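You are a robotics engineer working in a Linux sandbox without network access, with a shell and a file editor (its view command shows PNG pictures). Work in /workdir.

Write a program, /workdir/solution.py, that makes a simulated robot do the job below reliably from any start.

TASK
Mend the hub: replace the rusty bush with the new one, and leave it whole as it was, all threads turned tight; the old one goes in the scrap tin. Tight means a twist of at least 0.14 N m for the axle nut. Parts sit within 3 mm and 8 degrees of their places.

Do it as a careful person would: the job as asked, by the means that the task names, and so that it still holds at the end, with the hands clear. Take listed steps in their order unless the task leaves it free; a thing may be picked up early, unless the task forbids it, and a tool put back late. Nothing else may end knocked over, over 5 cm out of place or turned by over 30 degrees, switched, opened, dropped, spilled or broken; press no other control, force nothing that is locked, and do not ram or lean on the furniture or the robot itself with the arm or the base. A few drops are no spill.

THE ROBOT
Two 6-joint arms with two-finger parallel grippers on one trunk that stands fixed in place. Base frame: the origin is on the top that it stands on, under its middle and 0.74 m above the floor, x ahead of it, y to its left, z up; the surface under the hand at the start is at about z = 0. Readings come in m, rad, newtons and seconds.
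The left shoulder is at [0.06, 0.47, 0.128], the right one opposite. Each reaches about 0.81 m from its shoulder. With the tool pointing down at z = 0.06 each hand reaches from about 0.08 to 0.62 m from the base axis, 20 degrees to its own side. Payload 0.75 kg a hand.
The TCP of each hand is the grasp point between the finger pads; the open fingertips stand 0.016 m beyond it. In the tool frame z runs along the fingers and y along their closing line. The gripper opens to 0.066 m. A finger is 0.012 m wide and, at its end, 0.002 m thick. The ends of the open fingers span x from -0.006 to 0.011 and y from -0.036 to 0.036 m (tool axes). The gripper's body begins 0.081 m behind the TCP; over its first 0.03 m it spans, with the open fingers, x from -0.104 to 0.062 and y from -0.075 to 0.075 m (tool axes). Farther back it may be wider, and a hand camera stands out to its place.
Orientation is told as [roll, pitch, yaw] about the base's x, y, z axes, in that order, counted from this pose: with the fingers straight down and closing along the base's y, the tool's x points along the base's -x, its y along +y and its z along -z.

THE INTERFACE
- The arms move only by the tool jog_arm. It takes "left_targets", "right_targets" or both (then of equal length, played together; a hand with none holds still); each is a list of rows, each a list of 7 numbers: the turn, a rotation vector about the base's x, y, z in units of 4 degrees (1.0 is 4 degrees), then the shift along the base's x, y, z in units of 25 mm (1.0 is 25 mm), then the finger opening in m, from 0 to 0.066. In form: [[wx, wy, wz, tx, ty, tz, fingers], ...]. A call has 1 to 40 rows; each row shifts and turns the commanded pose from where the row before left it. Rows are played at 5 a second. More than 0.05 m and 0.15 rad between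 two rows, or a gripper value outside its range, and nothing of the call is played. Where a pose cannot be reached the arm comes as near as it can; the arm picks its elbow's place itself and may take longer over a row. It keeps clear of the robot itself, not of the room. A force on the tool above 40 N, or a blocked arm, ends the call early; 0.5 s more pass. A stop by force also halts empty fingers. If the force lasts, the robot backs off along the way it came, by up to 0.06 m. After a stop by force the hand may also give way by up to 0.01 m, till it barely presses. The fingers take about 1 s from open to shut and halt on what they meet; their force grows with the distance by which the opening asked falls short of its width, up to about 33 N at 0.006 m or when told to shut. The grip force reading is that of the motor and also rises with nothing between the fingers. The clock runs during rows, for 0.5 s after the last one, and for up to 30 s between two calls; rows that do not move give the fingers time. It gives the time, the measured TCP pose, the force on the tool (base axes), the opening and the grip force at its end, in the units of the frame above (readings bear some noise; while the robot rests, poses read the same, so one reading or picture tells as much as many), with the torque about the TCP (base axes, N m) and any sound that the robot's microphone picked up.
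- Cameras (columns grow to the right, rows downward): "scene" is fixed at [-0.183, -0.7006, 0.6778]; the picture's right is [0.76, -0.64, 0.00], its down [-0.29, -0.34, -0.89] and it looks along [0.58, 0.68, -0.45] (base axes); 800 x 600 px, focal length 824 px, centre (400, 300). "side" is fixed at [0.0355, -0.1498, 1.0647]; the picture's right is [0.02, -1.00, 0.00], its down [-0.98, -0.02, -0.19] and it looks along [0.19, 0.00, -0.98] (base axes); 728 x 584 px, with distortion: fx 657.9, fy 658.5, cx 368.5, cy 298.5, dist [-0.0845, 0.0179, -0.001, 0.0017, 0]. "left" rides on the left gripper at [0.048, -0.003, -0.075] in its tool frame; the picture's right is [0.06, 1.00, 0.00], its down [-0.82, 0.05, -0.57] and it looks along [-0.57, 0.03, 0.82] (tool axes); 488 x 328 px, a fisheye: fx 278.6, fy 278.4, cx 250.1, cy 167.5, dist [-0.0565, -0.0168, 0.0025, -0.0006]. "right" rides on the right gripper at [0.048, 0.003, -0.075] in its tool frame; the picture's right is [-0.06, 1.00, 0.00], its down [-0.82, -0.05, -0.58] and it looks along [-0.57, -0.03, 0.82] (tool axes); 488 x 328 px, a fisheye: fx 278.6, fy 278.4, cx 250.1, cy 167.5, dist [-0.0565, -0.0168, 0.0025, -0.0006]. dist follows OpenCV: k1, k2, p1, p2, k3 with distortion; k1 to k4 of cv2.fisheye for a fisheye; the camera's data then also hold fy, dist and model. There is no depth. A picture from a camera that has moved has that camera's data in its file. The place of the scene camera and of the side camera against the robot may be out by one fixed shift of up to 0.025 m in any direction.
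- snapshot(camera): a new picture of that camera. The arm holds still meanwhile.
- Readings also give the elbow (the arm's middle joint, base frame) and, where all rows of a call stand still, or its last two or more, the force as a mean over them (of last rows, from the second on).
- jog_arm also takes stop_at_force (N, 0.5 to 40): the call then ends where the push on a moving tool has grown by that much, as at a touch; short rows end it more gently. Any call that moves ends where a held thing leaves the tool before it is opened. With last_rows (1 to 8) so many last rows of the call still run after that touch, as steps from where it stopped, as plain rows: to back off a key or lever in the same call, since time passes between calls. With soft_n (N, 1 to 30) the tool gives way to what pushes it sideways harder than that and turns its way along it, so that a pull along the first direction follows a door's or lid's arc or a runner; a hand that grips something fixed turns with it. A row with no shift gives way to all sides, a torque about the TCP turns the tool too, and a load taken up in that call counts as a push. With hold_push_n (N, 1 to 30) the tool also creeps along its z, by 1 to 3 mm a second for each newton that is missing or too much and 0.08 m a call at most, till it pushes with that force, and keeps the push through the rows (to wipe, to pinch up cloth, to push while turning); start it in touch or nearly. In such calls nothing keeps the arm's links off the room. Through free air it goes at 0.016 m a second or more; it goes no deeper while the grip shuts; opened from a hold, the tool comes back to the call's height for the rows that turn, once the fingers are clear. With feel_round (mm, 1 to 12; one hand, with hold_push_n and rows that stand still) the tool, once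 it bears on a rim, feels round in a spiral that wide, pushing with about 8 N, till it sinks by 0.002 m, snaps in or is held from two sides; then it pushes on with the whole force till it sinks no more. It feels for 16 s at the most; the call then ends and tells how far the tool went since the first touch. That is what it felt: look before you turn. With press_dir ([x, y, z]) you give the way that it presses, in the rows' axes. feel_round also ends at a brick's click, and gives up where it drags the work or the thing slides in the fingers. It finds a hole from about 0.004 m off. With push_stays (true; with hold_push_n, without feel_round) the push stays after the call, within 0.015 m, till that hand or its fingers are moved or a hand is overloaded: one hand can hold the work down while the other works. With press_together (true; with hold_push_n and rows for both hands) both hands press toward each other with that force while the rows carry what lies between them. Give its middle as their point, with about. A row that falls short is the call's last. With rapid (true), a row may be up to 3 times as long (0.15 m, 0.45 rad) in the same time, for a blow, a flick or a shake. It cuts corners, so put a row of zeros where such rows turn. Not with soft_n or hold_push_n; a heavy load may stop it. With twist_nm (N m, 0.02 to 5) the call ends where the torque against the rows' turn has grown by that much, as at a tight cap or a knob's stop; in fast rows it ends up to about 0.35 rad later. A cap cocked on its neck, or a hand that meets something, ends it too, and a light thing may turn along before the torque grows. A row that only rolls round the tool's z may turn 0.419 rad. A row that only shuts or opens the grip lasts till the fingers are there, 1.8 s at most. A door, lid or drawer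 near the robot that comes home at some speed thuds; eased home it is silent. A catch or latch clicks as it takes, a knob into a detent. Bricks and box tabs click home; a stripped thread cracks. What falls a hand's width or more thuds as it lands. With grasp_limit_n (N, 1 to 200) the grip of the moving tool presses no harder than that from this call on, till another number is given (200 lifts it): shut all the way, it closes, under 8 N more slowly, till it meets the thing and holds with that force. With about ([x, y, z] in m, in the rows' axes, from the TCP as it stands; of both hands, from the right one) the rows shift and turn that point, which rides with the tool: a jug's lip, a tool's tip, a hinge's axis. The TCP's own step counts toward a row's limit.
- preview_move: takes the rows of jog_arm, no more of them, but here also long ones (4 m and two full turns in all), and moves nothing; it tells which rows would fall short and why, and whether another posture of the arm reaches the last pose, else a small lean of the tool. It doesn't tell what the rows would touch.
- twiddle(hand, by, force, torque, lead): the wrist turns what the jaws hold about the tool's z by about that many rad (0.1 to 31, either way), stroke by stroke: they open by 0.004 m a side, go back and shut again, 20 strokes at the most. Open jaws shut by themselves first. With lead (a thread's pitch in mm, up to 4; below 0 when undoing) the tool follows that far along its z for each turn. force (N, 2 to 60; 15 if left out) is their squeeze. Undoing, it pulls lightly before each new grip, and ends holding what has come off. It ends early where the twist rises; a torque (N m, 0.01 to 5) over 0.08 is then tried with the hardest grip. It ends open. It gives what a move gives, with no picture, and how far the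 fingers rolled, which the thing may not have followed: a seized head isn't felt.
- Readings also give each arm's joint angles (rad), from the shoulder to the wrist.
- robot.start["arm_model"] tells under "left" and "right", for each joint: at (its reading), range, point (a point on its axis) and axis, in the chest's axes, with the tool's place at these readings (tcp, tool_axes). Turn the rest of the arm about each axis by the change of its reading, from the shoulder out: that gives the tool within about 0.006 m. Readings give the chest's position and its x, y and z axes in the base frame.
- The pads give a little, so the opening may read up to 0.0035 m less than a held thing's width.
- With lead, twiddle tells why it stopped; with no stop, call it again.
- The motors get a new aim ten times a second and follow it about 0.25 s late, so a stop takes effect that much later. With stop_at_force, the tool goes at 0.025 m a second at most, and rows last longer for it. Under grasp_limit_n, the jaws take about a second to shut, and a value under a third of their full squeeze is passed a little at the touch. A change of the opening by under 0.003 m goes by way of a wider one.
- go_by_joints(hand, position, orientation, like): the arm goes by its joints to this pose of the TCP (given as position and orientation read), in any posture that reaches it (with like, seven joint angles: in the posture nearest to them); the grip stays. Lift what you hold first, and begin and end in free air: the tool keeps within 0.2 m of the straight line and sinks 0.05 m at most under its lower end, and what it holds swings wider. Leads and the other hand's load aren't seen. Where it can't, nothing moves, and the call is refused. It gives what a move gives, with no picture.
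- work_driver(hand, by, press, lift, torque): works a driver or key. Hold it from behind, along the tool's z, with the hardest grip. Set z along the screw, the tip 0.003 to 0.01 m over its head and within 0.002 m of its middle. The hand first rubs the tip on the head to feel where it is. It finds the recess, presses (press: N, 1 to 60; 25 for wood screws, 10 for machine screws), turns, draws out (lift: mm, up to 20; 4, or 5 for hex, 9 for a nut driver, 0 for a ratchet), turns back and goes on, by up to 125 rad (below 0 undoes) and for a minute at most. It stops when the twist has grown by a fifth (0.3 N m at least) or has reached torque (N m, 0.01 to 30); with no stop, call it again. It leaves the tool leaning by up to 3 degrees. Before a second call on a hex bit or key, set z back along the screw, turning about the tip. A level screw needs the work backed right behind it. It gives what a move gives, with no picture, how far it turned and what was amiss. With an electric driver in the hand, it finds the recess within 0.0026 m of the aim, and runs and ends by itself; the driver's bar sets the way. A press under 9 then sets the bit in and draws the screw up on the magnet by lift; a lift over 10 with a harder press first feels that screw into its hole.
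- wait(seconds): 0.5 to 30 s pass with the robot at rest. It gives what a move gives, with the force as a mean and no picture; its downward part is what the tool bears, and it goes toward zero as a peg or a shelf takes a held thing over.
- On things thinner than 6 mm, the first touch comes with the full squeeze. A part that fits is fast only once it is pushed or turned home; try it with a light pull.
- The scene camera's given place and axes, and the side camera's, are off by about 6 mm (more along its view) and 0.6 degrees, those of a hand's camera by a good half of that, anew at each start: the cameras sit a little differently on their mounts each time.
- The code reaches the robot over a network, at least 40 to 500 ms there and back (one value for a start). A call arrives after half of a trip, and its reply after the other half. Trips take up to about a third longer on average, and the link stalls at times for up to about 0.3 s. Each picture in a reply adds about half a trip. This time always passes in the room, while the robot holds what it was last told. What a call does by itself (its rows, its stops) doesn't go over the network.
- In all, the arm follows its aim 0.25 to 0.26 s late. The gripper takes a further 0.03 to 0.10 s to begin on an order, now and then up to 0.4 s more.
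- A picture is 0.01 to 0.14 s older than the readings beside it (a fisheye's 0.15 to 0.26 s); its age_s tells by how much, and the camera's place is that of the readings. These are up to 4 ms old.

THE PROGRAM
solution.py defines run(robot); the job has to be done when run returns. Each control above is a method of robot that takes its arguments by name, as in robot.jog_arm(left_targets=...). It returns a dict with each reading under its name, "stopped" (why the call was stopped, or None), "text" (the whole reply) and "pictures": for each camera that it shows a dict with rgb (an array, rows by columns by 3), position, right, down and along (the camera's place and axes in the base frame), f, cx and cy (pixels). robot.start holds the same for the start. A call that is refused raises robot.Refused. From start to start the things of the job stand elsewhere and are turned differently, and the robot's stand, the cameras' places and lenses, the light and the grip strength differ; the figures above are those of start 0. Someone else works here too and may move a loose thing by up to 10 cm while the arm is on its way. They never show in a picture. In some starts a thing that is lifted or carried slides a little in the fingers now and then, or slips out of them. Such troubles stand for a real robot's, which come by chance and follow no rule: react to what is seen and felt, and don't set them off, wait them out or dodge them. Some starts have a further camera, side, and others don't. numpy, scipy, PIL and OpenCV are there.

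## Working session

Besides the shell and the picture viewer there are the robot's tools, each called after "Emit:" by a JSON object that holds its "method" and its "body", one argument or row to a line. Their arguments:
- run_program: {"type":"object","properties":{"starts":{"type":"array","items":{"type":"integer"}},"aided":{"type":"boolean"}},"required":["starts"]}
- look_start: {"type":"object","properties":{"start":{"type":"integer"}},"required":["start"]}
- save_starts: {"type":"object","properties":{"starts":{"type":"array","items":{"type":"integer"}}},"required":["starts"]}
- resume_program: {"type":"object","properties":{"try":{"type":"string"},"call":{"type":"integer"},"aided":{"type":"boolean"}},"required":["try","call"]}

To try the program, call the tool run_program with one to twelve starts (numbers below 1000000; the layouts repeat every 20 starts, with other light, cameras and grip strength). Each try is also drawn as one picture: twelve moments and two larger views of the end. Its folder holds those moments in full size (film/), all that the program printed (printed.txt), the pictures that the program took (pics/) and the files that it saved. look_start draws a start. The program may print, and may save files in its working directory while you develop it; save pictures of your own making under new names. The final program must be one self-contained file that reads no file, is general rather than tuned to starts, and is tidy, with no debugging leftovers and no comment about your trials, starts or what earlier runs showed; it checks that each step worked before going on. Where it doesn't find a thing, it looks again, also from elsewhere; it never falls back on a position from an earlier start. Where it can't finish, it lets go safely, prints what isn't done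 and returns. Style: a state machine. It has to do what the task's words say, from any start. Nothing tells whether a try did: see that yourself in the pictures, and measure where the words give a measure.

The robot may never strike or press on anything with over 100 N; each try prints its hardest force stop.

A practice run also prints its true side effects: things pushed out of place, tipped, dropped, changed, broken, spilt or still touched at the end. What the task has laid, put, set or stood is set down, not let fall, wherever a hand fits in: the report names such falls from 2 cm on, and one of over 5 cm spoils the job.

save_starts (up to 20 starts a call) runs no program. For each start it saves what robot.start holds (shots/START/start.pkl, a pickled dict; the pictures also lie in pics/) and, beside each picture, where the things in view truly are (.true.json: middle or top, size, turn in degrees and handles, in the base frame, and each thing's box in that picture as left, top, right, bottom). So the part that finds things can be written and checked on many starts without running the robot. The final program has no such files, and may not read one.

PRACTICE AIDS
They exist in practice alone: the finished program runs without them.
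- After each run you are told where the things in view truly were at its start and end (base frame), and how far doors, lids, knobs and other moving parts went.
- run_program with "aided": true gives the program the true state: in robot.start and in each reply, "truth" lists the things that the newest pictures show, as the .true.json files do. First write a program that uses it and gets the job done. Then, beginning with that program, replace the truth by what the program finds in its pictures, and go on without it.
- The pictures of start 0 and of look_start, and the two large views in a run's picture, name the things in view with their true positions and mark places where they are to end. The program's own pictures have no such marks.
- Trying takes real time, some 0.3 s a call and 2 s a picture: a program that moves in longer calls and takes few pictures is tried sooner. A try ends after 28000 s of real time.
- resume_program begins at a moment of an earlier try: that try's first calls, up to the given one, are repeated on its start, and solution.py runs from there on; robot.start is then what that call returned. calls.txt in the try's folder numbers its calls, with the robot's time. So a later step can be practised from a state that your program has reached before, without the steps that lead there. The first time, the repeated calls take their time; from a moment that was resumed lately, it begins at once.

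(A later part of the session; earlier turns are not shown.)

```bash
cd /workdir; cat src/c_parts.py
```

```text
FINE = ((3, None), (2, None), (1.5, None))


class Part:
    """A loose part, with its frame in the middle of its top face.

    pose is where it was last known to be, and seated tells that this is its place on the hub.
    """

    boss = 0.0
    period = None
    entry = AXLE_TOP
    stretch = 0.955
    lean = 26

    def __init__(self, name, face, top, width, height, depth):
        self.name, self.top, self.width, self.height, self.depth = name, top, width, height, depth
        self.radius = width / 2
        self.shape, self.barrel = Shape(face), barrel_shape(width / 2, height)
        self.pinch = np.array([0.003, 0, TIP - 0.004])
        self.pose, self.seated, self.spot = None, False, None

    def hull(self):
        return np.vstack([circle(self.radius, z, 16)[0] for z in (0, -self.height)])

    def middle(self, fit):
        return fit.p - fit.R[:, 2] * self.height / 2

    def summit(self, fit):
        return max(fit.place(self.hull())[:, 2].max(), fit.p[2] + self.boss)

    def rise(self, fit):
        """How far it has to go up from this pose on its seat to be clear."""
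        return self.entry + HOVER - fit.p[2] + self.height

    def standing(self, spot, yaw=0.0):
        return Fit(spot + UP * self.height, about_z(yaw))

    def lying(self, spot, yaw):
        """On its side, with the top face toward yaw."""
        R = about_z(yaw) @ turn([0, np.pi / 2, 0]) @ about_z(np.pi / 2)
        return Fit(spot + UP * self.width / 2 + R[:, 2] * self.height / 2, R)

    def ends(self, fit):
        """The two ways to tell how it lies: with either end as its top."""
        return [self.lying(self.middle(fit) - UP * self.width / 2, heading(fit.R[:, 2] * side)) for side in (1, -1)]

    def resting(self, fit):
        """The nearest pose in which it stands or lies level."""
        return self.ends(fit)[0] if fit.lies else self.standing(self.middle(fit) - UP * self.height / 2, fit.yaw)

    def hold(self, yaw, lean):
        """Its pose in a tool that takes it from above, turned against it by yaw."""
        R = tool_axes(yaw, lean)
        below = 0.004 * np.cos(lean) + 0.005 * abs(np.sin(lean))
        return Fit(UP * (self.boss - self.depth + below) - R @ self.pinch, R).inverse()

    def lying_hold(self, lean):
        """Its pose in a tool that takes it as it lies, with the camera facing its top."""
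        pose, R = self.lying(np.zeros(3), np.pi), tool_axes(0, lean)
        return Fit(np.array([-self.height / 6, 0, self.width / 2 - 0.002]) - R @ self.pinch, R).inverse() @ pose

    def spins(self):
        """The turns about its axis that make no difference on the hub."""
        return np.arange(-180, 180, 10) * DEG

    def locate(self, view, guess, radius, depth=0.007, tilt=0.015):
        """The best fit of its face within radius of the guess, and up to depth nearer or farther."""
        sight = guess.p - view.p
        reach = int(radius / np.linalg.norm(sight) * view.focal[0]) + 1
        spins = np.arange(-0.4, 0.5, 0.2) * self.period if self.period else [0.0]
        rough = [best(slide(view, self.shape, Fit(guess.p + unit(sight) * farther, guess.R @ about_z(spin)), reach)
                      for spin in spins) for farther in (-depth, 0, depth)]
        return best(fit_shape(view, self.shape, fit, FINE, 0.005, tilt, 0.15 if self.period or guess.lies else tilt)
                    for fit in rough)

    def in_hand(self, view, tool, hold):
        """Its pose in the fingers, where it may have slid or tipped from the hold."""
        fit = self.locate(view, tool @ hold, 0.003, 0.003, 0.03)
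        if fit.share > 0.9:
            return fit
        tipped = [Fit(hold.p, turn([0, angle, 0]) @ hold.R) for angle in np.arange(-2, 3) * 10 * DEG]
        other = best(self.locate(view, tool @ guess, 0.008, 0.007, 0.08) for guess in tipped)
        return other if other.share > fit.share + 0.1 else fit

    def scan(self, view, level, centre, radius, count=4):
        """The likeliest standing and lying poses of the part on a level within radius of centre."""
        rows, columns = view.clear.shape
        tiles = np.stack(np.meshgrid(np.arange(20, columns, 40), np.arange(20, rows, 40)), -1).reshape(-1, 2)
        standing, lying = [], []
        for tile in tiles[view.ray(tiles)[:, 2] < -0.45]:
            spot = view.on_level(tile, level)
            if (apart(spot, centre) < radius + 0.1 * np.linalg.norm(spot - view.p)
                    and view.clear[tile[1] - 20:tile[1] + 20, tile[0] - 20:tile[0] + 20].any()):
                standing.append(slide(view, self.shape, self.standing(spot), 20))
                lying += [slide(view, self.barrel, self.lying(spot, heading(view.p - spot) + yaw), 20, 2)
                          for yaw in np.arange(-90, 90, 15) * DEG]
        standing, lying = (distinct([fit for fit in fits if apart(fit.p, centre) < radius], count)
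                           for fits in (standing, lying))
        return [self.locate(view, fit, 0.002) for fit in standing], lying


class Nut(Part):
    period = np.pi / 3
    stretch = 0.978

    def __init__(self):
        face = [(hexagon(0.01047, 0, shares=np.linspace(0.2, 0.8, 6)), 'rim', 'rim', 0),
                (circle(0.006, 0, 24, side=-1), 'flat', 'bores', 0)]
        super().__init__('axle nut', face, NUT_FREE + 0.011, 0.019, 0.011, 0.008)
        self.radius, self.pinch[0] = 0.011, 0.0
        self.walls = Shape([(hexagon(0.01097, z, shares=np.linspace(0.15, 0.85, 8)), 'foot', name, 0)
                            for z, name in ((0.0012, 'rim'), (-0.0094, 'foot'))]
                           + [(circle(0.0063, 0.0009, 24), 'foot', 'bore', 0)])

    def on_axle(self, view, axle):
        """Its height and turn on the axle, from the edges that face the camera."""
        tries = [slide(view, self.walls, Fit(at_height(axle, z), about_z(yaw)), 0)
                 for z in np.arange(NUT_SEAT - 0.001, NUT_FREE + 0.004, 0.0005) + self.height
                 for yaw in np.arange(0, self.period, 5 * DEG)]
        return fit_shape(view, self.walls, best(tries), FINE[1:], 0.0003, 0.005, 0.1, 0.002)


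class Spacer(Part):
    def __init__(self):
        face = [(circle(0.01084, 0, 36), 'rim', 'rim', 0), (circle(0.0067, 0, 24, side=-1), 'flat', 'bores', 0)]
        super().__init__('spacer', face, NUT_SEAT, 0.022, 0.014, 0.010)


class NewBush(Part):
    entry = BUSH_TOP

    def __init__(self):
        face = [(circle(0.01226, 0, 36), 'flat', 'rim', LINE), (circle(0.00634, 0, 36), 'flat', 'bores', LINE)]
        super().__init__('new bush', face, BUSH_TOP, 0.026, 0.024, 0.0085)


class RustyBush(Part):
    entry = BUSH_TOP

    def __init__(self):
        face = [(circle(0.0125, 0, 36), 'rim', 'rim', 0), (circle(0.00505, 0, 16, side=-1), 'flat', 'bores', 0)]
        super().__init__('rusty bush', face, BUSH_TOP, 0.026, 0.024, 0.0085)


class Sprocket(Part):
    """Its frame lies in the middle of its plate's top; it is taken by its boss."""

    boss = BOSS_TOP - PLATE
    lean = 34

    def __init__(self):
        super().__init__('sprocket', [(circle(0.069, 0, 36), 'rim', 'rim', 0)], PLATE, 0.042, 0.026, 0.011)
        self.radius, self.shape = 0.069, sprocket_shape()

    def hull(self):
        return np.vstack([circle(radius, z, count)[0] for radius, z, count in (
            (0.069, -0.007, 36), (0.05, -0.007, 24), (0.04, -0.026, 20), (0.02, -0.026, 12))] + [-UP * 0.026])

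    def spins(self):
        return [0.0]

    def locate(self, view, guess, radius, depth=None, tilt=None):
        return find_sprocket(view, guess, self.shape, radius)

    def in_hand(self, view, tool, hold):
        return self.locate(view, tool @ hold, 0.006)

    def scan(self, view, level, centre, radius, count=3):
        image = cv2.GaussianBlur(view.image[..., 0], (0, 0), 2)
        places = grid(at_height(centre, level + self.height), radius, 0.008)
        score = contrast(view, image, circle(0.056, 0, 24)[0], circle(0.077, 0, 24)[0], places)
        rough = distinct([Fit(places[k], np.eye(3), score[k]) for k in np.argsort(-score)[:200]], count, 0.05)
        return [find_sprocket(view, fit, self.shape, 0.012, False) for fit in rough], []


def distinct(fits, count, spacing=0.015):
    """The best fits that lie apart from each other."""
    chosen = []
    for fit in sorted(fits, key=lambda fit: -fit.share):
        if len(chosen) < count and all(apart(fit.p, other.p) > spacing for other in chosen):
            chosen.append(fit)
    return chosen


def find_bare_hub(view, guess, shape, radius, play):
    """The best fit of the bare hub within radius of the guess; play tells how far off its angles may be."""
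    sight = guess.p - view.p
    reach = int(radius / np.linalg.norm(sight) * view.focal[0]) + 1
    rough = [best(slide(view, shape, Fit(guess.p + sight * height / sight[2], guess.R @ about_z(spin)), reach, 1 + reach // 20)
                  for spin in (-play, 0, play)) for height in np.arange(-3, 4) * 0.003]
    return best(fit_shape(view, shape, fit, ((4, None),) + FINE, tilt=play, spin=play, anchor=Fit(fit.p, guess.R))
                for fit in rough + [guess])


def rust(view, top):
    """How much redder than blue the face of a bush at this pose shows, as a share."""
    uv = view.project(top.place(circle(0.0095, 0, 24)[0]))
    colours = view.colours(uv[view.sees(uv)]) + 10
    return float(np.median(1 - colours[:, 2] / colours[:, 0])) if len(colours) > 5 else 0.0


def is_red(colours):
    red, green, blue = np.moveaxis(colours, -1, 0)
    return (red > 1.35 * green + 12) & (green - blue < 0.22 * (red - green))


def tin_outline(margin):
    corners = np.array([(1, 1, 0), (-1, 1, 0), (-1, -1, 0), (1, -1, 0)]) * (np.array([0.055, 0.0425, 0]) + margin)
    return polygon(corners, np.linspace(0.2, 0.8, 5))[0]


def redness(view):
    red = is_red(cv2.GaussianBlur(view.image, (0, 0), 1)) & view.clear
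    return cv2.GaussianBlur(red.astype(np.float32), (0, 0), 1.5)


def tin_scores(view, red, places, yaw, least):
    """How well the red tin suits each place; less than the share least of its rim in view counts against it."""
    a, b = (view.project(tin_outline(margin) @ about_z(yaw).T + places[:, None]) for margin in (-0.007, 0.007))
    seen = view.sees(a) & view.sees(b)
    gain = (view.colours(a, red) - view.colours(b, red)) * seen
    return gain.sum(1) / np.maximum(seen.sum(1), least * seen.shape[1])


def find_tin(view):
    """The pose of the red tin's rim, if the picture shows most of it."""
    red = redness(view)
    _, _, sizes, middles = cv2.connectedComponentsWithStats((red > 0.5).astype(np.uint8))
    fits = []
    for middle in middles[1:][(sizes[1:, 4] > 800) & (view.ray(middles[1:])[:, 2] < -0.6)]:
        places = grid(view.on_level(middle, TIN_TOP), 0.03, 0.004)
        for yaw in np.arange(0, 180, 7.5) * DEG:
            score = tin_scores(view, red, places, yaw, 0.7)
            fits.append(Fit(places[score > score.max() - 0.02].mean(0), about_z(yaw), score.max()))
    return best(fits) if fits and best(fits).share > 0.72 else None


def bare_places(view, centre, radius):
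    """Places round centre where the picture shows bare ground within radius, and how doubtful each of them is."""
    step = 0.003
    places = grid(at_height(centre, BOARD / 2), 0.18, step)
    size = int(round(np.sqrt(len(places))))
    uv = view.project(places).reshape(size, size, 2)
    colours = view.colours(uv, cv2.GaussianBlur(view.image, (0, 0), 1))
    shade = cv2.GaussianBlur(np.log(np.maximum(colours, 0) + 20), (0, 0), 0.7)
    busy = np.hypot(cv2.Sobel(shade, -1, 1, 0), cv2.Sobel(shade, -1, 0, 1)).max(2)
    busy[~view.sees(uv) | is_red(colours)] = 9
    busy[[0, -1]] = busy[:, [0, -1]] = 9
    near, wide = (cv2.dilate(busy, cv2.getStructuringElement(cv2.MORPH_ELLIPSE, (2 * int(r / step) + 1,) * 2)).ravel()
                  for r in (radius, radius + 0.02))
    return places[near < 0.8], (np.maximum(near, 0.3) + 0.2 * np.clip(wide, 0.5, 1.5))[near < 0.8]
```

```bash
cd /workdir; cat src/d_arm.py src/e_bench.py
```

```text
BODY = np.array([(x, y, z) for x in np.linspace(-0.11, 0.068, 15) for y in np.linspace(-0.08, 0.08, 13) for z in (-0.076, -0.111)]
                + [(x, y, z) for x, z in ((0.05, -0.068), (0.066, -0.06), (0.08, -0.08)) for y in np.linspace(-0.021, 0.021, 5)])


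def hand_points(opening):
    """Points on the fingers, the gripper's body and its camera, in tool axes."""
    fingers = [(x, side * (opening / 2 + y), TIP - h) for h in np.linspace(0, 0.09, 16) for side in (-1, 1)
               for x in np.linspace(-0.002 - 0.29 * h, 0.009 + 0.21 * h, 6) for y in (0.065 * h, 0.002 + 0.39 * h)]
    return np.vstack([fingers, BODY])


class Arm:
    """One arm. Poses given to it and told by it are true ones: its readings, corrected by what its camera sees.

    Each joint sags under the arm's weight and sticks within a band round its command. The arm keeps track of the
    commanded pose (aim) and leads each joint by its sag, by its friction and by a bias that it learns as it moves.
    """

    FRICTION = np.array([0.002, 0.0115, 0.006, 0.003, 0.003, 0.003])

    def __init__(self, rig, name):
        self.rig, self.name = rig, name
        self.kin = Kinematics(rig.state, name)
        self.side = np.sign(self.kin.shoulder[1])
        self.home = Fit([0.28, 0.4 * self.side, 0.25], tool_axes(0))
        self.offsets, self.shift, self.bias = np.zeros(6), np.zeros(3), np.zeros(6)
        self.opening = OPEN
        self.aim = self.read()
        self.part = self.hold = None
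        self.update()
        view = View(rig.state['pictures'][name])
        self.mount = fit_mount(view, self.aim.inverse() @ Fit(view.p, view.R), self.gap)

    def value(self, key):
        return self.rig.state[self.name + '_' + key]

    def read(self):
        return Fit(self.value('position'), Rotation.from_euler('xyz', self.value('orientation')).as_matrix() @ FINGERS_DOWN)

    def update(self):
        """Joints and true pose from the newest readings."""
        q, read = np.array(self.value('joint angles'))[self.kin.used], self.read()
        error, J = self.kin.error(q, read.p, read.R)
        weighted = J.T * [30, 30, 30, 1, 1, 1]
        self.q = q + np.linalg.solve(weighted @ J + np.eye(6), weighted @ error)
        self.tool = self.pose(self.q)
        self.gap = self.value('finger_gap')

    def pose(self, q):
        p, R, _ = self.kin.forward(q + self.offsets)
        return Fit(p + self.shift, R)

    def joints(self, pose, near=None):
        """The joint readings for a true pose; None if it is out of reach."""
        q = self.kin.inverse(pose.p - self.shift, pose.R, None if near is None else near + self.offsets)
        if q is not None and np.all((q - self.offsets > self.kin.low) & (q - self.offsets < self.kin.high)):
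            return q - self.offsets
        return None

    def stretch(self, pose):
        return self.kin.stretch(pose.p - self.shift, pose.R)

    def within_reach(self, pose, stretch=0.975):
        """The pose, leaning outward about its fingertips as far as it takes to reach it."""
        axis = np.cross(toward(self.kin.bearing(pose.p)), UP)
        tip = pose.place(UP * TIP)
        for lean in np.arange(0, 45, 0.5) * DEG:
            R = turn(axis * lean) @ pose.R
            leaning = Fit(tip - R[:, 2] * TIP, R)
            if self.stretch(leaning) <= stretch:
                break
        return leaning

    def points(self):
        """Points on the hand and on what it holds, in tool axes."""
        if self.part:
            return np.vstack([hand_points(self.part.width), self.hold.place(self.part.hull())])
        return hand_points(self.opening)

    def look(self):
        """A new picture, with the camera where it truly is as far as known, and the fingers masked."""
        view = View(self.rig.call('snapshot', camera=self.name)['pictures'][self.name])
        self.register(view)
        view.clear &= ~finger_mask(view, self.tool, self.gap)
        return view

    def register(self, view):
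        camera = self.tool @ self.mount
        view.p, view.R = camera.p, camera.R

    def correct(self, seen, true):
        """Take over the correction under which a thing seen at one pose lies at its true pose."""
        tool = true @ seen.inverse() @ self.tool
        for _ in range(3):
            error, J = self.kin.error(self.q + self.offsets, tool.p, tool.R)
            spread = J[3:].T * np.array([1, 1, 0.3, 1, 1, 1])[:, None]
            self.offsets = self.offsets + spread @ np.linalg.solve(J[3:] @ spread, error[3:])
        self.shift = tool.p - self.kin.forward(self.q + self.offsets)[0]
        self.update()

    def play(self, poses, **options):
        """Command these poses (as read, not corrected) one row after the other; tells whether all were played."""
        for first in range(0, len(poses), 40):
            chain = [self.aim] + poses[first:first + 40]
            rows = [np.r_[turn_vector(b.R @ a.R.T) / (4 * DEG), (b.p - a.p) / 0.025, self.opening].tolist()
                    for a, b in zip(chain, chain[1:])]
            reply = self.rig.call('jog_arm', **{self.name + '_targets': rows}, **options)
            short = bool(reply['stopped']) or 'out of reach' in reply['text']
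            self.aim = self.read() if short else chain[-1]
            if self.part and not self.holds(self.part):
                raise Setback(f'the {self.part.name} slipped out')
            if short:
                return False
        return True

    def holds(self, part):
        return self.gap > part.width - 0.005

    def go_home(self):
        """Go by the joints, which makes the commanded pose known."""
        angles = Rotation.from_matrix(self.home.R @ FINGERS_DOWN).as_euler('xyz')
        self.rig.call('go_by_joints', hand=self.name, position=self.home.p.tolist(), orientation=angles.tolist())
        self.aim = self.home

    def sag(self, q):
        p, R, _ = self.kin.forward(q)
        return np.array([0, 0.0025 - 0.043 * apart(p - 0.12 * R[:, 2], self.kin.shoulder), -0.008, 0, 0, 0]) + self.bias

    def slack(self):
        """How far the shoulder's friction can keep the tool from its height."""
        return self.FRICTION[1] * apart(self.tool.p, self.kin.shoulder)

    def follow(self, path, free=True):
        """Run through these joint readings, each joint led by its friction, and leave each in the middle of its band."""
        steps = np.diff(np.vstack([self.q, path]), axis=0)
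        leads = np.sign(steps) * (np.abs(steps).sum(0) > 0.001) * self.FRICTION
        commands = [(self.q, leads[0]), *zip(path, leads)] + [(path[-1], leads[-1])] * 2 + [(path[-1], 0)]
        if not self.play([Fit(*self.kin.forward(q + self.sag(q) + lead)[:2]) for q, lead in commands]) and free:
            raise Setback(f'the {self.name} arm was stopped')
        if free:
            self.bias = np.clip(self.bias + 0.3 * (path[-1] - self.q) * (leads[-1] != 0), -0.03, 0.03)

    def line(self, q, pose, speed):
        """Joint readings along the straight line from q to a pose, about speed apart."""
        goal = self.joints(pose)
        if goal is None:
            raise Setback(f'the {self.name} arm cannot reach {np.round(pose.p, 3)}')
        first, swing = self.pose(q).p, np.abs(goal - q)
        count = int(max(np.linalg.norm(pose.p - first) / speed, swing.sum() / 0.2, swing.max() / 0.1)) + 1
        path = []
        for share in np.arange(1, count + 1) / count:
            between = q + (goal - q) * share
            straight = self.joints(Fit(first + (pose.p - first) * share, self.pose(between).R), between)
            path.append(between if straight is None else straight)
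        return path

    def move(self, *poses, speed=0.025, free=True):
        path = [self.q]
        for pose in poses:
            path += self.line(path[-1], pose, speed)
        self.follow(np.array(path[1:]), free)

    def nudge(self, pose):
        """A small correction that leaves the stiff shoulder alone and lets the tool tip a little instead."""
        error, J = self.kin.error(self.q + self.offsets, pose.p - self.shift, pose.R)
        weight = np.array([1, 1, 1, 0.03, 0.03, 0.05])
        J[:, 1] = 0
        self.follow((self.q + np.linalg.lstsq(J * weight[:, None], error * weight, rcond=1e-6)[0])[None])

    def rise(self, height):
        self.move(self.within_reach(self.tool.shifted(UP * height)), speed=0.01, free=False)

    def near(self, pose, within):
        return (apart(self.tool.p, pose.p) < within and abs(self.tool.p[2] - pose.p[2]) < 1.5 * within
                and np.linalg.norm(turn_vector(pose.R @ self.tool.R.T)) < 1.5 * DEG)

    def settle(self, pose, within=0.8 * MM, tries=5):
        for _ in range(tries):
            if self.near(pose, within):
                return
            if self.near(pose, 2.5 * MM):
                self.nudge(pose)
            else:
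                self.move(pose, speed=0.015)

    @property
    def rolled(self):
        """The last joint's angle, anticlockwise from above."""
        return -self.kin.roll_sign * self.q[5]

    @property
    def twist(self):
        """The torque with which the tool turns its hold clockwise from above."""
        return -float(self.read().R[:, 2] @ self.value('torque'))

    def roll(self, angle, step=0.4, **options):
        """Turn the last joint alone, anticlockwise from above; tells whether it went all the way."""
        count = int(abs(angle) / step) + 1
        return self.play([Fit(self.aim.p, self.aim.R @ about_z(-angle * k / count)) for k in range(1, count + 1)], **options)

    def fingers(self, opening):
        self.opening = float(np.clip(opening, 0, OPEN))
        self.play([self.aim] * 2)


class Rig:
    """The robot with its newest readings."""

    def __init__(self, robot):
        self.robot = robot
        self.state = dict(robot.start)
        self.left, self.right = Arm(self, 'left'), Arm(self, 'right')

    def call(self, control, **arguments):
        try:
            reply = getattr(self.robot, control)(**arguments)
        except self.robot.Refused as refusal:
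            raise Setback(f'{control} was refused: {refusal}') from refusal
        self.state.update(reply)
        self.left.update()
        self.right.update()
        return reply


class Bench:
    """What is known about the things on the bench, and which poses of a hand they allow."""

    def __init__(self):
        self.parts = Nut(), Spacer(), Sprocket(), RustyBush(), NewBush()
        self.nut, self.spacer, self.sprocket, self.rusty, self.bush = self.parts
        self.hub = self.tin = self.socket = None

    def bush_seat(self, k):
        return Fit(at_height(self.hub.place(seat_of(k)), BUSH_TOP), self.hub.R)

    def seat(self, part):
        if part.entry == BUSH_TOP:
            return self.bush_seat(self.socket)
        return Fit(at_height(self.hub.p, part.top), self.hub.R)

    def obstacles(self, without):
        """Upright slabs with round ends, as (one end, other end, radius, top)."""
        columns = [(np.zeros(3), 0.07, 0.25)]
        if self.hub:
            columns += [(self.hub.p, radius, top) for radius, top in (
                (0.095, 0.022), (0.067, HUB_TOP), (0.016, BUSH_TOP), (0.006, AXLE_TOP))]
            columns += [(self.bush_seat(k).p, 0.013, BUSH_TOP) for k in range(4) if k != self.socket]
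        for part in self.parts:
            if part.pose and part not in without:
                middle, summit = part.middle(part.pose), part.summit(part.pose)
                columns += [(middle, part.radius, summit - part.boss), (middle, part.width / 2, summit)]
        slabs = [(p, p, radius, top) for p, radius, top in columns]
        if self.tin:
            corners = self.tin.place(np.array([(1, 1, 0), (1, -1, 0), (-1, -1, 0), (-1, 1, 0)]) * [0.053, 0.041, 0])
            slabs += [(a, b, 0.004, 0.046) for a, b in zip(corners, np.roll(corners, 1, 0))]
        return slabs

    def overlap(self, points, margin, without=()):
        """How far the points would have to rise to be over the ground and over all that lies within margin."""
        depth = -points[:, 2].min()
        for a, b, radius, top in self.obstacles(without):
            along, offset = (b - a)[:2], points[:, :2] - a[:2]
            share = np.clip(offset @ along / (along @ along + 1e-12), 0, 1)
            near = np.linalg.norm(offset - share[:, None] * along, axis=1) < radius + margin
            depth = max(depth, (top - points[near, 2]).max(initial=-1))
        return depth

    def allows(self, arm, part, tool, lift, stretch):
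        """Whether the arm reaches a pose and the one so far over it, with the hand open round the part and clear."""
        over = tool.shifted(UP * lift)
        return (max(arm.stretch(tool), arm.stretch(over)) < stretch and tool.place(BODY)[:, 2].min() > 0.022
                and self.overlap(tool.place(hand_points(part.width + 0.02)), 0.005, [part]) < -0.001
                and arm.joints(tool) is not None and arm.joints(over) is not None)

    def spin(self, arm, part, pose, hold, spins, lift):
        """The pose, turned by one of the spins so that the arm can put the part there; None if none will do."""
        bearing = arm.kin.bearing(pose.p)
        for spin in sorted(spins, key=lambda spin: abs(wrap((pose @ hold.inverse()).yaw + spin - np.pi - bearing))):
            if self.allows(arm, part, (pose.spun(spin) @ hold.inverse()).shifted(UP * 0.005), lift - 0.005, part.stretch):
                return pose.spun(spin)
        return None

    def lift_height(self, part):
        """How far the part has to go straight up from where it is."""
        if part.pose.p[2] > HUB_TOP and apart(part.pose.p, self.seat(part).p) < 0.01:
            return max(part.rise(part.pose), 0.015)
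        return 0.03

    def hold(self, arm, part, for_hub):
        """The most upright way to take the part where it stands, that also serves at its seat if asked; or None."""
        ahead = arm.kin.bearing(part.pose.p) - part.pose.yaw
        ways = [(yaw, lean) for yaw in np.arange(0, 2 * np.pi - 0.01, part.period or 10 * DEG)
                for lean in np.arange(-20, part.lean + 1, 2) * DEG]
        seat = self.seat(part)
        for yaw, lean in sorted(ways, key=lambda way: abs(way[1]) + 0.1 * abs(wrap(way[0] - ahead))):
            hold = part.hold(yaw, lean)
            if self.allows(arm, part, part.pose @ hold.inverse(), self.lift_height(part), part.stretch - 0.003) and (
                    not for_hub or self.spin(arm, part, seat, hold, part.spins(), part.rise(seat) + 0.004)):
                return hold
        return None

    def lying_hold(self, arm, part):
        """The most leaning way to take the lying part, whose top is then the end that faces the camera; or None."""
        for lean in np.arange(38, -20, -4) * DEG:
            hold = part.lying_hold(lean)
            for end in sorted(part.ends(part.pose), key=lambda end: end.R[:, 2] @ toward(arm.kin.bearing(end.p))):
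                if self.allows(arm, part, end @ hold.inverse(), 0.04, part.stretch):
                    part.pose = end
                    return hold
        return None

    def putting(self, arm, spot):
        """The held part's pose on the spot: upright, or tipped so little that it rights itself, or else lying."""
        part = arm.part
        axis = unit(np.cross(UP, arm.hold.R[2]) + 1e-9)
        for tilt in np.array([0, 8, 16, 24, 30] + [90] * part.pose.lies) * DEG:
            pose = Fit(spot, turn(axis * tilt))
            pose = pose.shifted(at_height(spot - part.middle(pose), spot[2] - pose.place(part.hull())[:, 2].min()))
            pose = self.spin(arm, part, pose, arm.hold, np.arange(0, 360, 10) * DEG, 0.03)
            if pose:
                return pose
        raise Setback(f'the {arm.name} arm cannot put the {part.name} down there')

    def viewpoint(self, arm, point, distance, yaw=None, slant=0.0):
        """A pose of the tool that shows the point from about that distance, leaning by about slant; or None."""
        aside = (10 if arm.part else 22) * DEG
        sight = np.array([-np.sin(aside), 0, np.cos(aside)])
        for farther in np.arange(0, 0.15, 0.02):
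            for lean in sorted(np.arange(-35, 50, 5) * DEG, key=lambda lean: abs(lean - slant)):
                R = tool_axes(arm.kin.bearing(point) if yaw is None else yaw, lean)
                pose = Fit(point - R @ (arm.mount.p + sight * (distance + farther)), R)
                if (arm.stretch(pose) < 0.95 and apart(pose.p, arm.kin.shoulder) > 0.2 and arm.joints(pose) is not None
                        and self.overlap(pose.place(arm.points()), 0.015, [arm.part]) < -0.012):
                    return pose
        return None

    def route(self, arm, goal):
        """Poses that lead to the goal over everything between, and no higher."""
        points = arm.points()
        way = [arm.tool] + [arm.pose(q) for q in arm.line(arm.q, goal, 0.02)]
        needed = []
        for pose in way:
            for _ in range(2):
                placed = pose.place(points)
                rise = max(0, self.overlap(placed, 0.02, [arm.part]) + 0.015, 0.06 - placed[:, 2].min())
                pose = arm.within_reach(pose.shifted(UP * rise))
            needed.append(pose.p[2])
        needed = np.max([needed[:1] + needed[:-1], needed, needed[1:] + needed[-1:]], axis=0)
        heights = np.minimum(np.maximum.accumulate(needed), np.maximum.accumulate(needed[::-1])[::-1])
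        return [arm.within_reach(Fit(at_height(pose.p, z), pose.R)) for pose, z in zip(way, heights)] + [goal]

    def free_spot(self, arms, part, view, centre):
        """The place near centre that these arms reach, where the picture shows bare ground and nothing known is near."""
        places, doubt = bare_places(view, centre, part.radius * 0.6 + 0.014)
        usable = (places[:, 0] > 0.15) & (places[:, 0] < 0.44 - part.radius)
        for arm in arms:
            usable &= np.abs(np.linalg.norm((places - arm.kin.shoulder)[:, :2], axis=1) - 0.395) < 0.155
        cost = doubt + 1.5 * np.linalg.norm((places - centre)[:, :2], axis=1)
        for k in np.argsort(cost):
            if usable[k] and self.overlap(places[k:k + 1], part.radius + 0.055, [part]) <= 0:
                return places[k]
        return None
```

```bash
cd /workdir; cat src/f_hands.py
```

```text
class Eyes(Bench):
    """Moving about and looking."""

    def __init__(self, robot):
        super().__init__()
        self.rig = Rig(robot)
        self.arms = self.left, self.right = self.rig.left, self.rig.right

    def nearest_arms(self, point):
        return sorted(self.arms, key=lambda arm: apart(arm.kin.shoulder, point))

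    def other(self, arm):
        return self.left if arm is self.right else self.right

    def send_home(self, arm):
        if apart(arm.tool.p, arm.home.p) > 0.06 or arm.tool.p[2] < arm.home.p[2] - 0.06:
            arm.move(*self.route(arm, arm.home))

    def travel(self, arm, goal):
        self.send_home(self.other(arm))
        if apart(arm.tool.p, goal.p) < 0.012 and np.linalg.norm(turn_vector(goal.R @ arm.tool.R.T)) < 0.2:
            arm.move(goal, speed=0.015)
        else:
            arm.move(*self.route(arm, goal))

    def look(self, arm):
        """A picture; it tells anew how a held part sits in the fingers, and then leaves that part out."""
        view = arm.look()
        part = arm.part
        if part:
            fit = part.in_hand(view, arm.tool, arm.hold)
            note('in hand', part.name, round(fit.share, 2), change(fit, arm.tool @ arm.hold))
            if fit.share > SURE - 0.1:
                arm.hold = arm.tool.inverse() @ fit
            arm.hold.share = fit.share
            view.cover((arm.tool @ arm.hold).place(part.hull()))
        return view

    def look_at(self, arm, point, distance):
        pose = self.viewpoint(arm, point, distance)
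        if not pose:
            raise Setback(f'the {arm.name} arm cannot look at {np.round(point, 2)}')
        self.travel(arm, pose)
        return self.look(arm)

    def sight_hub(self, arm, view, close=True):
        """Correct the arm, and the picture's place, by where the picture shows the hub."""
        radius = 0.006 if close else 0.025
        if self.sprocket.seated:
            true = self.hub
            seen = find_sprocket(view, true, self.sprocket.shape, radius)
        else:
            true = Fit(at_height(self.hub.p, BUSH_TOP), self.hub.R)
            empty = None if self.rusty.seated or self.bush.seated else self.socket
            shape = hub_shape(self.socket if self.rusty.seated else None, empty)
            seen = find_bare_hub(view, true, shape, radius, 0.008 if close else 0.04)
        note('hub', round(seen.share, 2), seen.count, change(seen, true))
        if seen.share < SURE:
            if close:
                return self.sight_hub(arm, view, False)
            raise Setback('the hub does not show as it should')
        arm.correct(seen, true)
        arm.register(view)
        return view

    def look_at_hub(self, arm):
        return self.look_at(arm, at_height(self.hub.p, PLATE), 0.17)

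    def visit_hub(self, arm):
        return self.sight_hub(arm, self.look_at_hub(arm), close=False)

    def shows_seated(self, part, view):
        """Whether the picture shows the part on its seat."""
        seat = self.seat(part)
        if part is self.nut:
            fit = part.on_axle(view, seat.p)
            note('nut seated', round(fit.share, 2), change(fit, seat))
            return fit.share > 0.45
        fit = part.locate(view, seat, 0.004)
        note('seated', part.name, round(fit.share, 2), change(fit, seat), np.round((view.on_level(view.project(fit.p), seat.p[2]) - seat.p) * 1000, 1))
        if part is self.sprocket:
            return fit.share > SURE and abs(fit.p[2] - seat.p[2]) < 0.008 and abs(wrap(fit.yaw - seat.yaw)) < 6 * DEG
        return fit.share > 0.45 and apart(view.on_level(view.project(fit.p), seat.p[2]), seat.p) < 0.0035

    def recognise(self, part, view, guess, radius):
        """Whether the picture shows the part near the guess; notes its pose if so."""
        fit = part.locate(view, guess, radius)
        note('recognise', part.name, round(fit.share, 2), change(fit, guess))
        rivals = [other for other in (self.nut, self.spacer, self.bush) if other is not part and part is not self.sprocket]
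        if fit.share < SURE or any(other.locate(view, fit, 0.002).share > fit.share + 0.05 for other in rivals):
            return False
        part.pose = part.resting(fit)
        return True

    def confirm(self, part, guess):
        """Whether a close look at the guess shows the part. A lying one is looked at from an end."""
        for arm in self.nearest_arms(guess.p):
            ends = part.ends(guess) if guess.lies else [guess]
            for end in sorted(ends, key=lambda end: end.R[:, 2] @ toward(arm.kin.bearing(end.p))):
                way = (heading(-end.R[:, 2]), 20 * DEG) if end.lies else ()
                pose = self.viewpoint(arm, end.p, 0.13 + part.radius, *way)
                if pose:
                    self.travel(arm, pose)
                    return self.recognise(part, self.look(arm), end, 0.015)
        return False

    def sweep(self, centre, distance, arms=None):
        """Pictures of the bench with the points that they aim at: at centre, then farther and farther round it."""
        points = [np.array([x, y, BOARD / 2]) for x in (0.18, 0.36) for y in np.arange(-0.42, 0.43, 0.14)]
        points.sort(key=lambda p: apart(p, centre) + 0.2 * (p[1] * centre[1] < 0))
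        for point in [at_height(centre, BOARD / 2)] + points:
            arm = (arms or self.nearest_arms(point))[0]
            pose = self.viewpoint(arm, point, distance)
            if pose:
                self.travel(arm, pose)
                yield point, self.look(arm)

    def pick_out(self, part, view, level, centre, radius):
        """Whether one of the likely things in the picture turns out to be the part."""
        standing, lying = part.scan(view, level, centre, radius)
        note('scan', np.round(centre, 2), [(np.round(f.p, 3), round(float(f.share), 2)) for f in standing + lying])
        likely = [fit for fit in standing if fit.share > SURE - 0.05] + [fit for fit in lying if fit.share > 0.3]
        likely = [fit for fit in likely if self.overlap(part.middle(fit)[None] + UP * 0.004, 0, [part]) < 0]
        return any(self.confirm(part, fit) for fit in distinct(likely, 3, 0.025))

    def find_on_hub(self, part):
        """Whether a lost part turns up on its seat or elsewhere on the hub."""
        view = self.look_at_hub(self.nearest_arms(self.hub.p)[0])
        if self.shows_seated(part, view):
            part.pose, part.seated = self.seat(part), True
            return True
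        return self.pick_out(part, view, PLATE if self.sprocket.seated else HUB_TOP, self.hub.p, 0.07)

    def find(self, part):
        """Look for a loose part where it was, then farther and farther round there."""
        last = part.pose
        centre = last.p if last else self.hub.p + [-0.1, 0.16, 0]
        if not (last and self.confirm(part, last)
                or apart(centre, self.hub.p) < 0.1 and self.find_on_hub(part)
                or any(self.pick_out(part, view, BOARD / 2, point, 0.17) for point, view in self.sweep(centre, 0.25))):
            raise Setback(f'the {part.name} is nowhere to be seen')
        if part is self.sprocket and not part.seated and abs(wrap(part.pose.yaw - last.yaw)) > np.pi / 2:
            part.pose = part.pose.spun(np.pi)

    def find_tin(self, arm):
        for point, view in self.sweep(self.tin.p if self.tin else self.hub.p + [-0.03, 0.2, 0], 0.27, [arm]):
            tin = find_tin(view)
            if tin and apart(tin.p, point) > 0.015:
                tin = find_tin(self.look_at(arm, tin.p, 0.27))
            if tin:
                self.tin = tin
                note('tin', tin.p, round(tin.yaw / DEG))
                return
        raise Setback('the scrap tin is nowhere to be seen')

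    def choose_spot(self, arm, part, for_both=False):
        """Look for bare ground to park the part on, where this arm or both arms reach it."""
        centres = [self.hub.p + [x, y * arm.side, 0] for x, y in ((-0.06, 0.24), (-0.12, 0.1), (-0.06, 0.36))]
        for centre in centres * (not for_both) + [(0.19, 0.0)]:
            centre = at_height(centre, BOARD / 2)
            part.spot = self.free_spot(self.arms if for_both else [arm], part, self.look_at(arm, centre, 0.34), centre)
            note('spot', part.name, part.spot)
            if part.spot is not None:
                return
        raise Setback(f'there is no room to park the {part.name}')


class Hands(Eyes):
    """Taking and putting."""

    def close_in(self, arm, part, hold):
        """Bring the open fingers round the part, by sight."""
        arm.fingers(part.width + 0.02)
        grip = part.pose @ hold.inverse()
        over = UP * (part.summit(part.pose) + 0.008 - grip.place(UP * TIP)[2])
        self.travel(arm, grip.shifted(over))
        for _ in range(4):
            view = arm.look()
            if part.seated:
                self.sight_hub(arm, view)
            elif not self.recognise(part, view, part.pose, 0.012):
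                raise Setback(f'the {part.name} is no longer where it was')
            grip = part.pose @ hold.inverse()
            if arm.near(grip.shifted(over), 3 * MM):
                break
            arm.move(grip.shifted(over), speed=0.015)
        arm.move(grip, speed=0.006)
        arm.settle(grip, 1 * MM, 3)

    def shut_on(self, arm, part):
        arm.fingers(0)
        if not -0.0035 < arm.gap - part.width < (0.0035 if part.pose.lies else 0.001):
            raise Setback(f'the fingers did not shut on the {part.name}')

    def lift(self, arm, part):
        """Lift the gripped part clear; tells whether it came."""
        grip = arm.tool
        arm.part, arm.hold = part, grip.inverse() @ part.pose
        arm.hold.p[1] = 0
        for height in (0.008, self.lift_height(part)):
            arm.move(grip.shifted(UP * height), speed=0.006, free=False)
            if arm.tool.p[2] < grip.p[2] + height - 0.006:
                arm.move(grip, speed=0.006, free=False)
                arm.part = None
                return False
        part.seated = False
        self.look(arm)
        return True

    def grab(self, arm, part, hold):
        if part.seated or part is self.sprocket and part.pose.p[2] < HUB_TOP:
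            self.visit_hub(arm)
        self.close_in(arm, part, hold)
        self.shut_on(arm, part)
        if not self.lift(arm, part):
            raise Setback(f'the {part.name} does not come')

    def stand_up(self, part):
        """Take a lying part with the hand leaning one way, and put it down with the hand leaning the other way."""
        for arm in self.nearest_arms(part.pose.p):
            hold = self.lying_hold(arm, part)
            if hold:
                self.choose_spot(arm, part)
                self.grab(arm, part, hold)
                return self.park(arm)
        raise Setback(f'no arm can take the lying {part.name}')

    def pass_over(self, arm, part):
        """Have this arm bring the part within reach of the other."""
        hold = self.hold(arm, part, False)
        if not hold:
            raise Setback(f'no arm can take the {part.name}')
        self.choose_spot(arm, part, for_both=True)
        self.grab(arm, part, hold)
        self.park(arm)

    def take(self, part, arms, for_hub=False):
        """Take the part with that of these arms which has to lean least, and tell which."""
        for _ in range(4):
            if part.pose.lies:
                self.stand_up(part)
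                continue
            ways = [(arm, hold) for arm in arms for hold in [self.hold(arm, part, for_hub)] if hold]
            if not ways:
                self.pass_over(self.other(arms[0]), part)
                continue
            arm, hold = max(ways, key=lambda way: round(way[1].tilt, 2))
            if part.pose.p[2] < HUB_TOP:
                part.spot = part.pose.p - UP * part.height
            self.grab(arm, part, hold)
            return arm
        raise Setback(f'the {part.name} does not get into a good place for taking')

    def lower(self, arm, goal, beyond):
        """Go straight down till something bears the hand, or so far beyond the goal; tells the height over the goal."""
        slack = arm.slack()
        for height in np.arange(arm.tool.p[2] - goal.p[2], -beyond - 2 * slack, -0.6 * slack)[1:]:
            arm.move(goal.shifted(UP * height), speed=0.005, free=False)
            if arm.tool.p[2] - goal.p[2] - height > slack:
                break
        arm.move(arm.tool.shifted(UP * 0.001), free=False)
        note('lowered', change(arm.tool, goal))
        return arm.tool.p[2] - goal.p[2]

    def let_go(self, arm):
        part = arm.part
        part.pose = part.resting(arm.tool @ arm.hold)
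        arm.part = None
        arm.fingers(part.width + 0.016)
        arm.rise(part.summit(part.pose) + 0.012 - arm.tool.place(UP * TIP)[2])

    def hover(self, arm, spot, height):
        """Bring the held part so high over the spot, and look."""
        self.travel(arm, (self.putting(arm, spot) @ arm.hold.inverse()).shifted(UP * height))
        return self.look(arm)

    def set_down(self, arm, spot):
        self.hover(arm, spot, 0.022)
        if abs(self.lower(arm, self.putting(arm, spot) @ arm.hold.inverse(), 0.02)) > 0.019:
            raise Setback(f'the {arm.part.name} found no footing')
        self.let_go(arm)

    def park(self, arm):
        part = arm.part
        self.set_down(arm, part.spot)
        if not self.recognise(part, arm.look(), part.pose, 0.012):
            self.find(part)

    def line_up(self, arm, pose, over):
        """Bring the held part over this pose on the hub, by sight; tells the tool's pose that puts it there."""
        for _ in range(4):
            view = self.look(arm)
            if arm.hold.share <= SURE - 0.1:
                raise Setback(f'the {arm.part.name} does not sit well in the fingers')
            if arm.part is not self.sprocket:
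                self.sight_hub(arm, view)
            goal = pose @ arm.hold.inverse()
            if arm.near(goal.shifted(over), 1.5 * MM):
                break
            arm.settle(goal.shifted(over), tries=2)
        arm.settle(goal.shifted(over))
        return goal

    def insert(self, arm):
        """Put the held part on its seat and let go. Where it stands up on an edge, try a little aside or turned."""
        part = arm.part
        over = UP * part.rise(self.seat(part))
        seat = aim = self.spin(arm, part, self.seat(part), arm.hold, part.spins(), over[2])
        if not seat:
            raise Setback(f'the {part.name} is held the wrong way for its seat')
        self.travel(arm, (seat @ arm.hold.inverse()).shifted(over))
        for attempt, way in enumerate((0, 3, 1, 4, 2, 5, 0)):
            goal = self.line_up(arm, aim, over)
            height = self.lower(arm, goal, 0.004)
            if height < 0.007 and part is not self.sprocket:
                self.sight_hub(arm, self.look(arm))
                height = (arm.tool @ arm.hold).p[2] - seat.p[2]
                note('seen height', round(height * 1000, 1))
            if height < 0.005:
                self.let_go(arm)
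                part.pose, part.seated = seat, True
                return
            arm.move(goal.shifted(over), speed=0.008, free=False)
            if part is self.sprocket and height < 0.03:
                aim = Fit(aim.p, seat.R).spun((-1) ** attempt * (attempt // 2 + 1) * 3 * DEG)
            else:
                aim = seat.shifted(0.003 * toward(way * np.pi / 3))
        raise Setback(f'the {part.name} does not go onto its seat')
```

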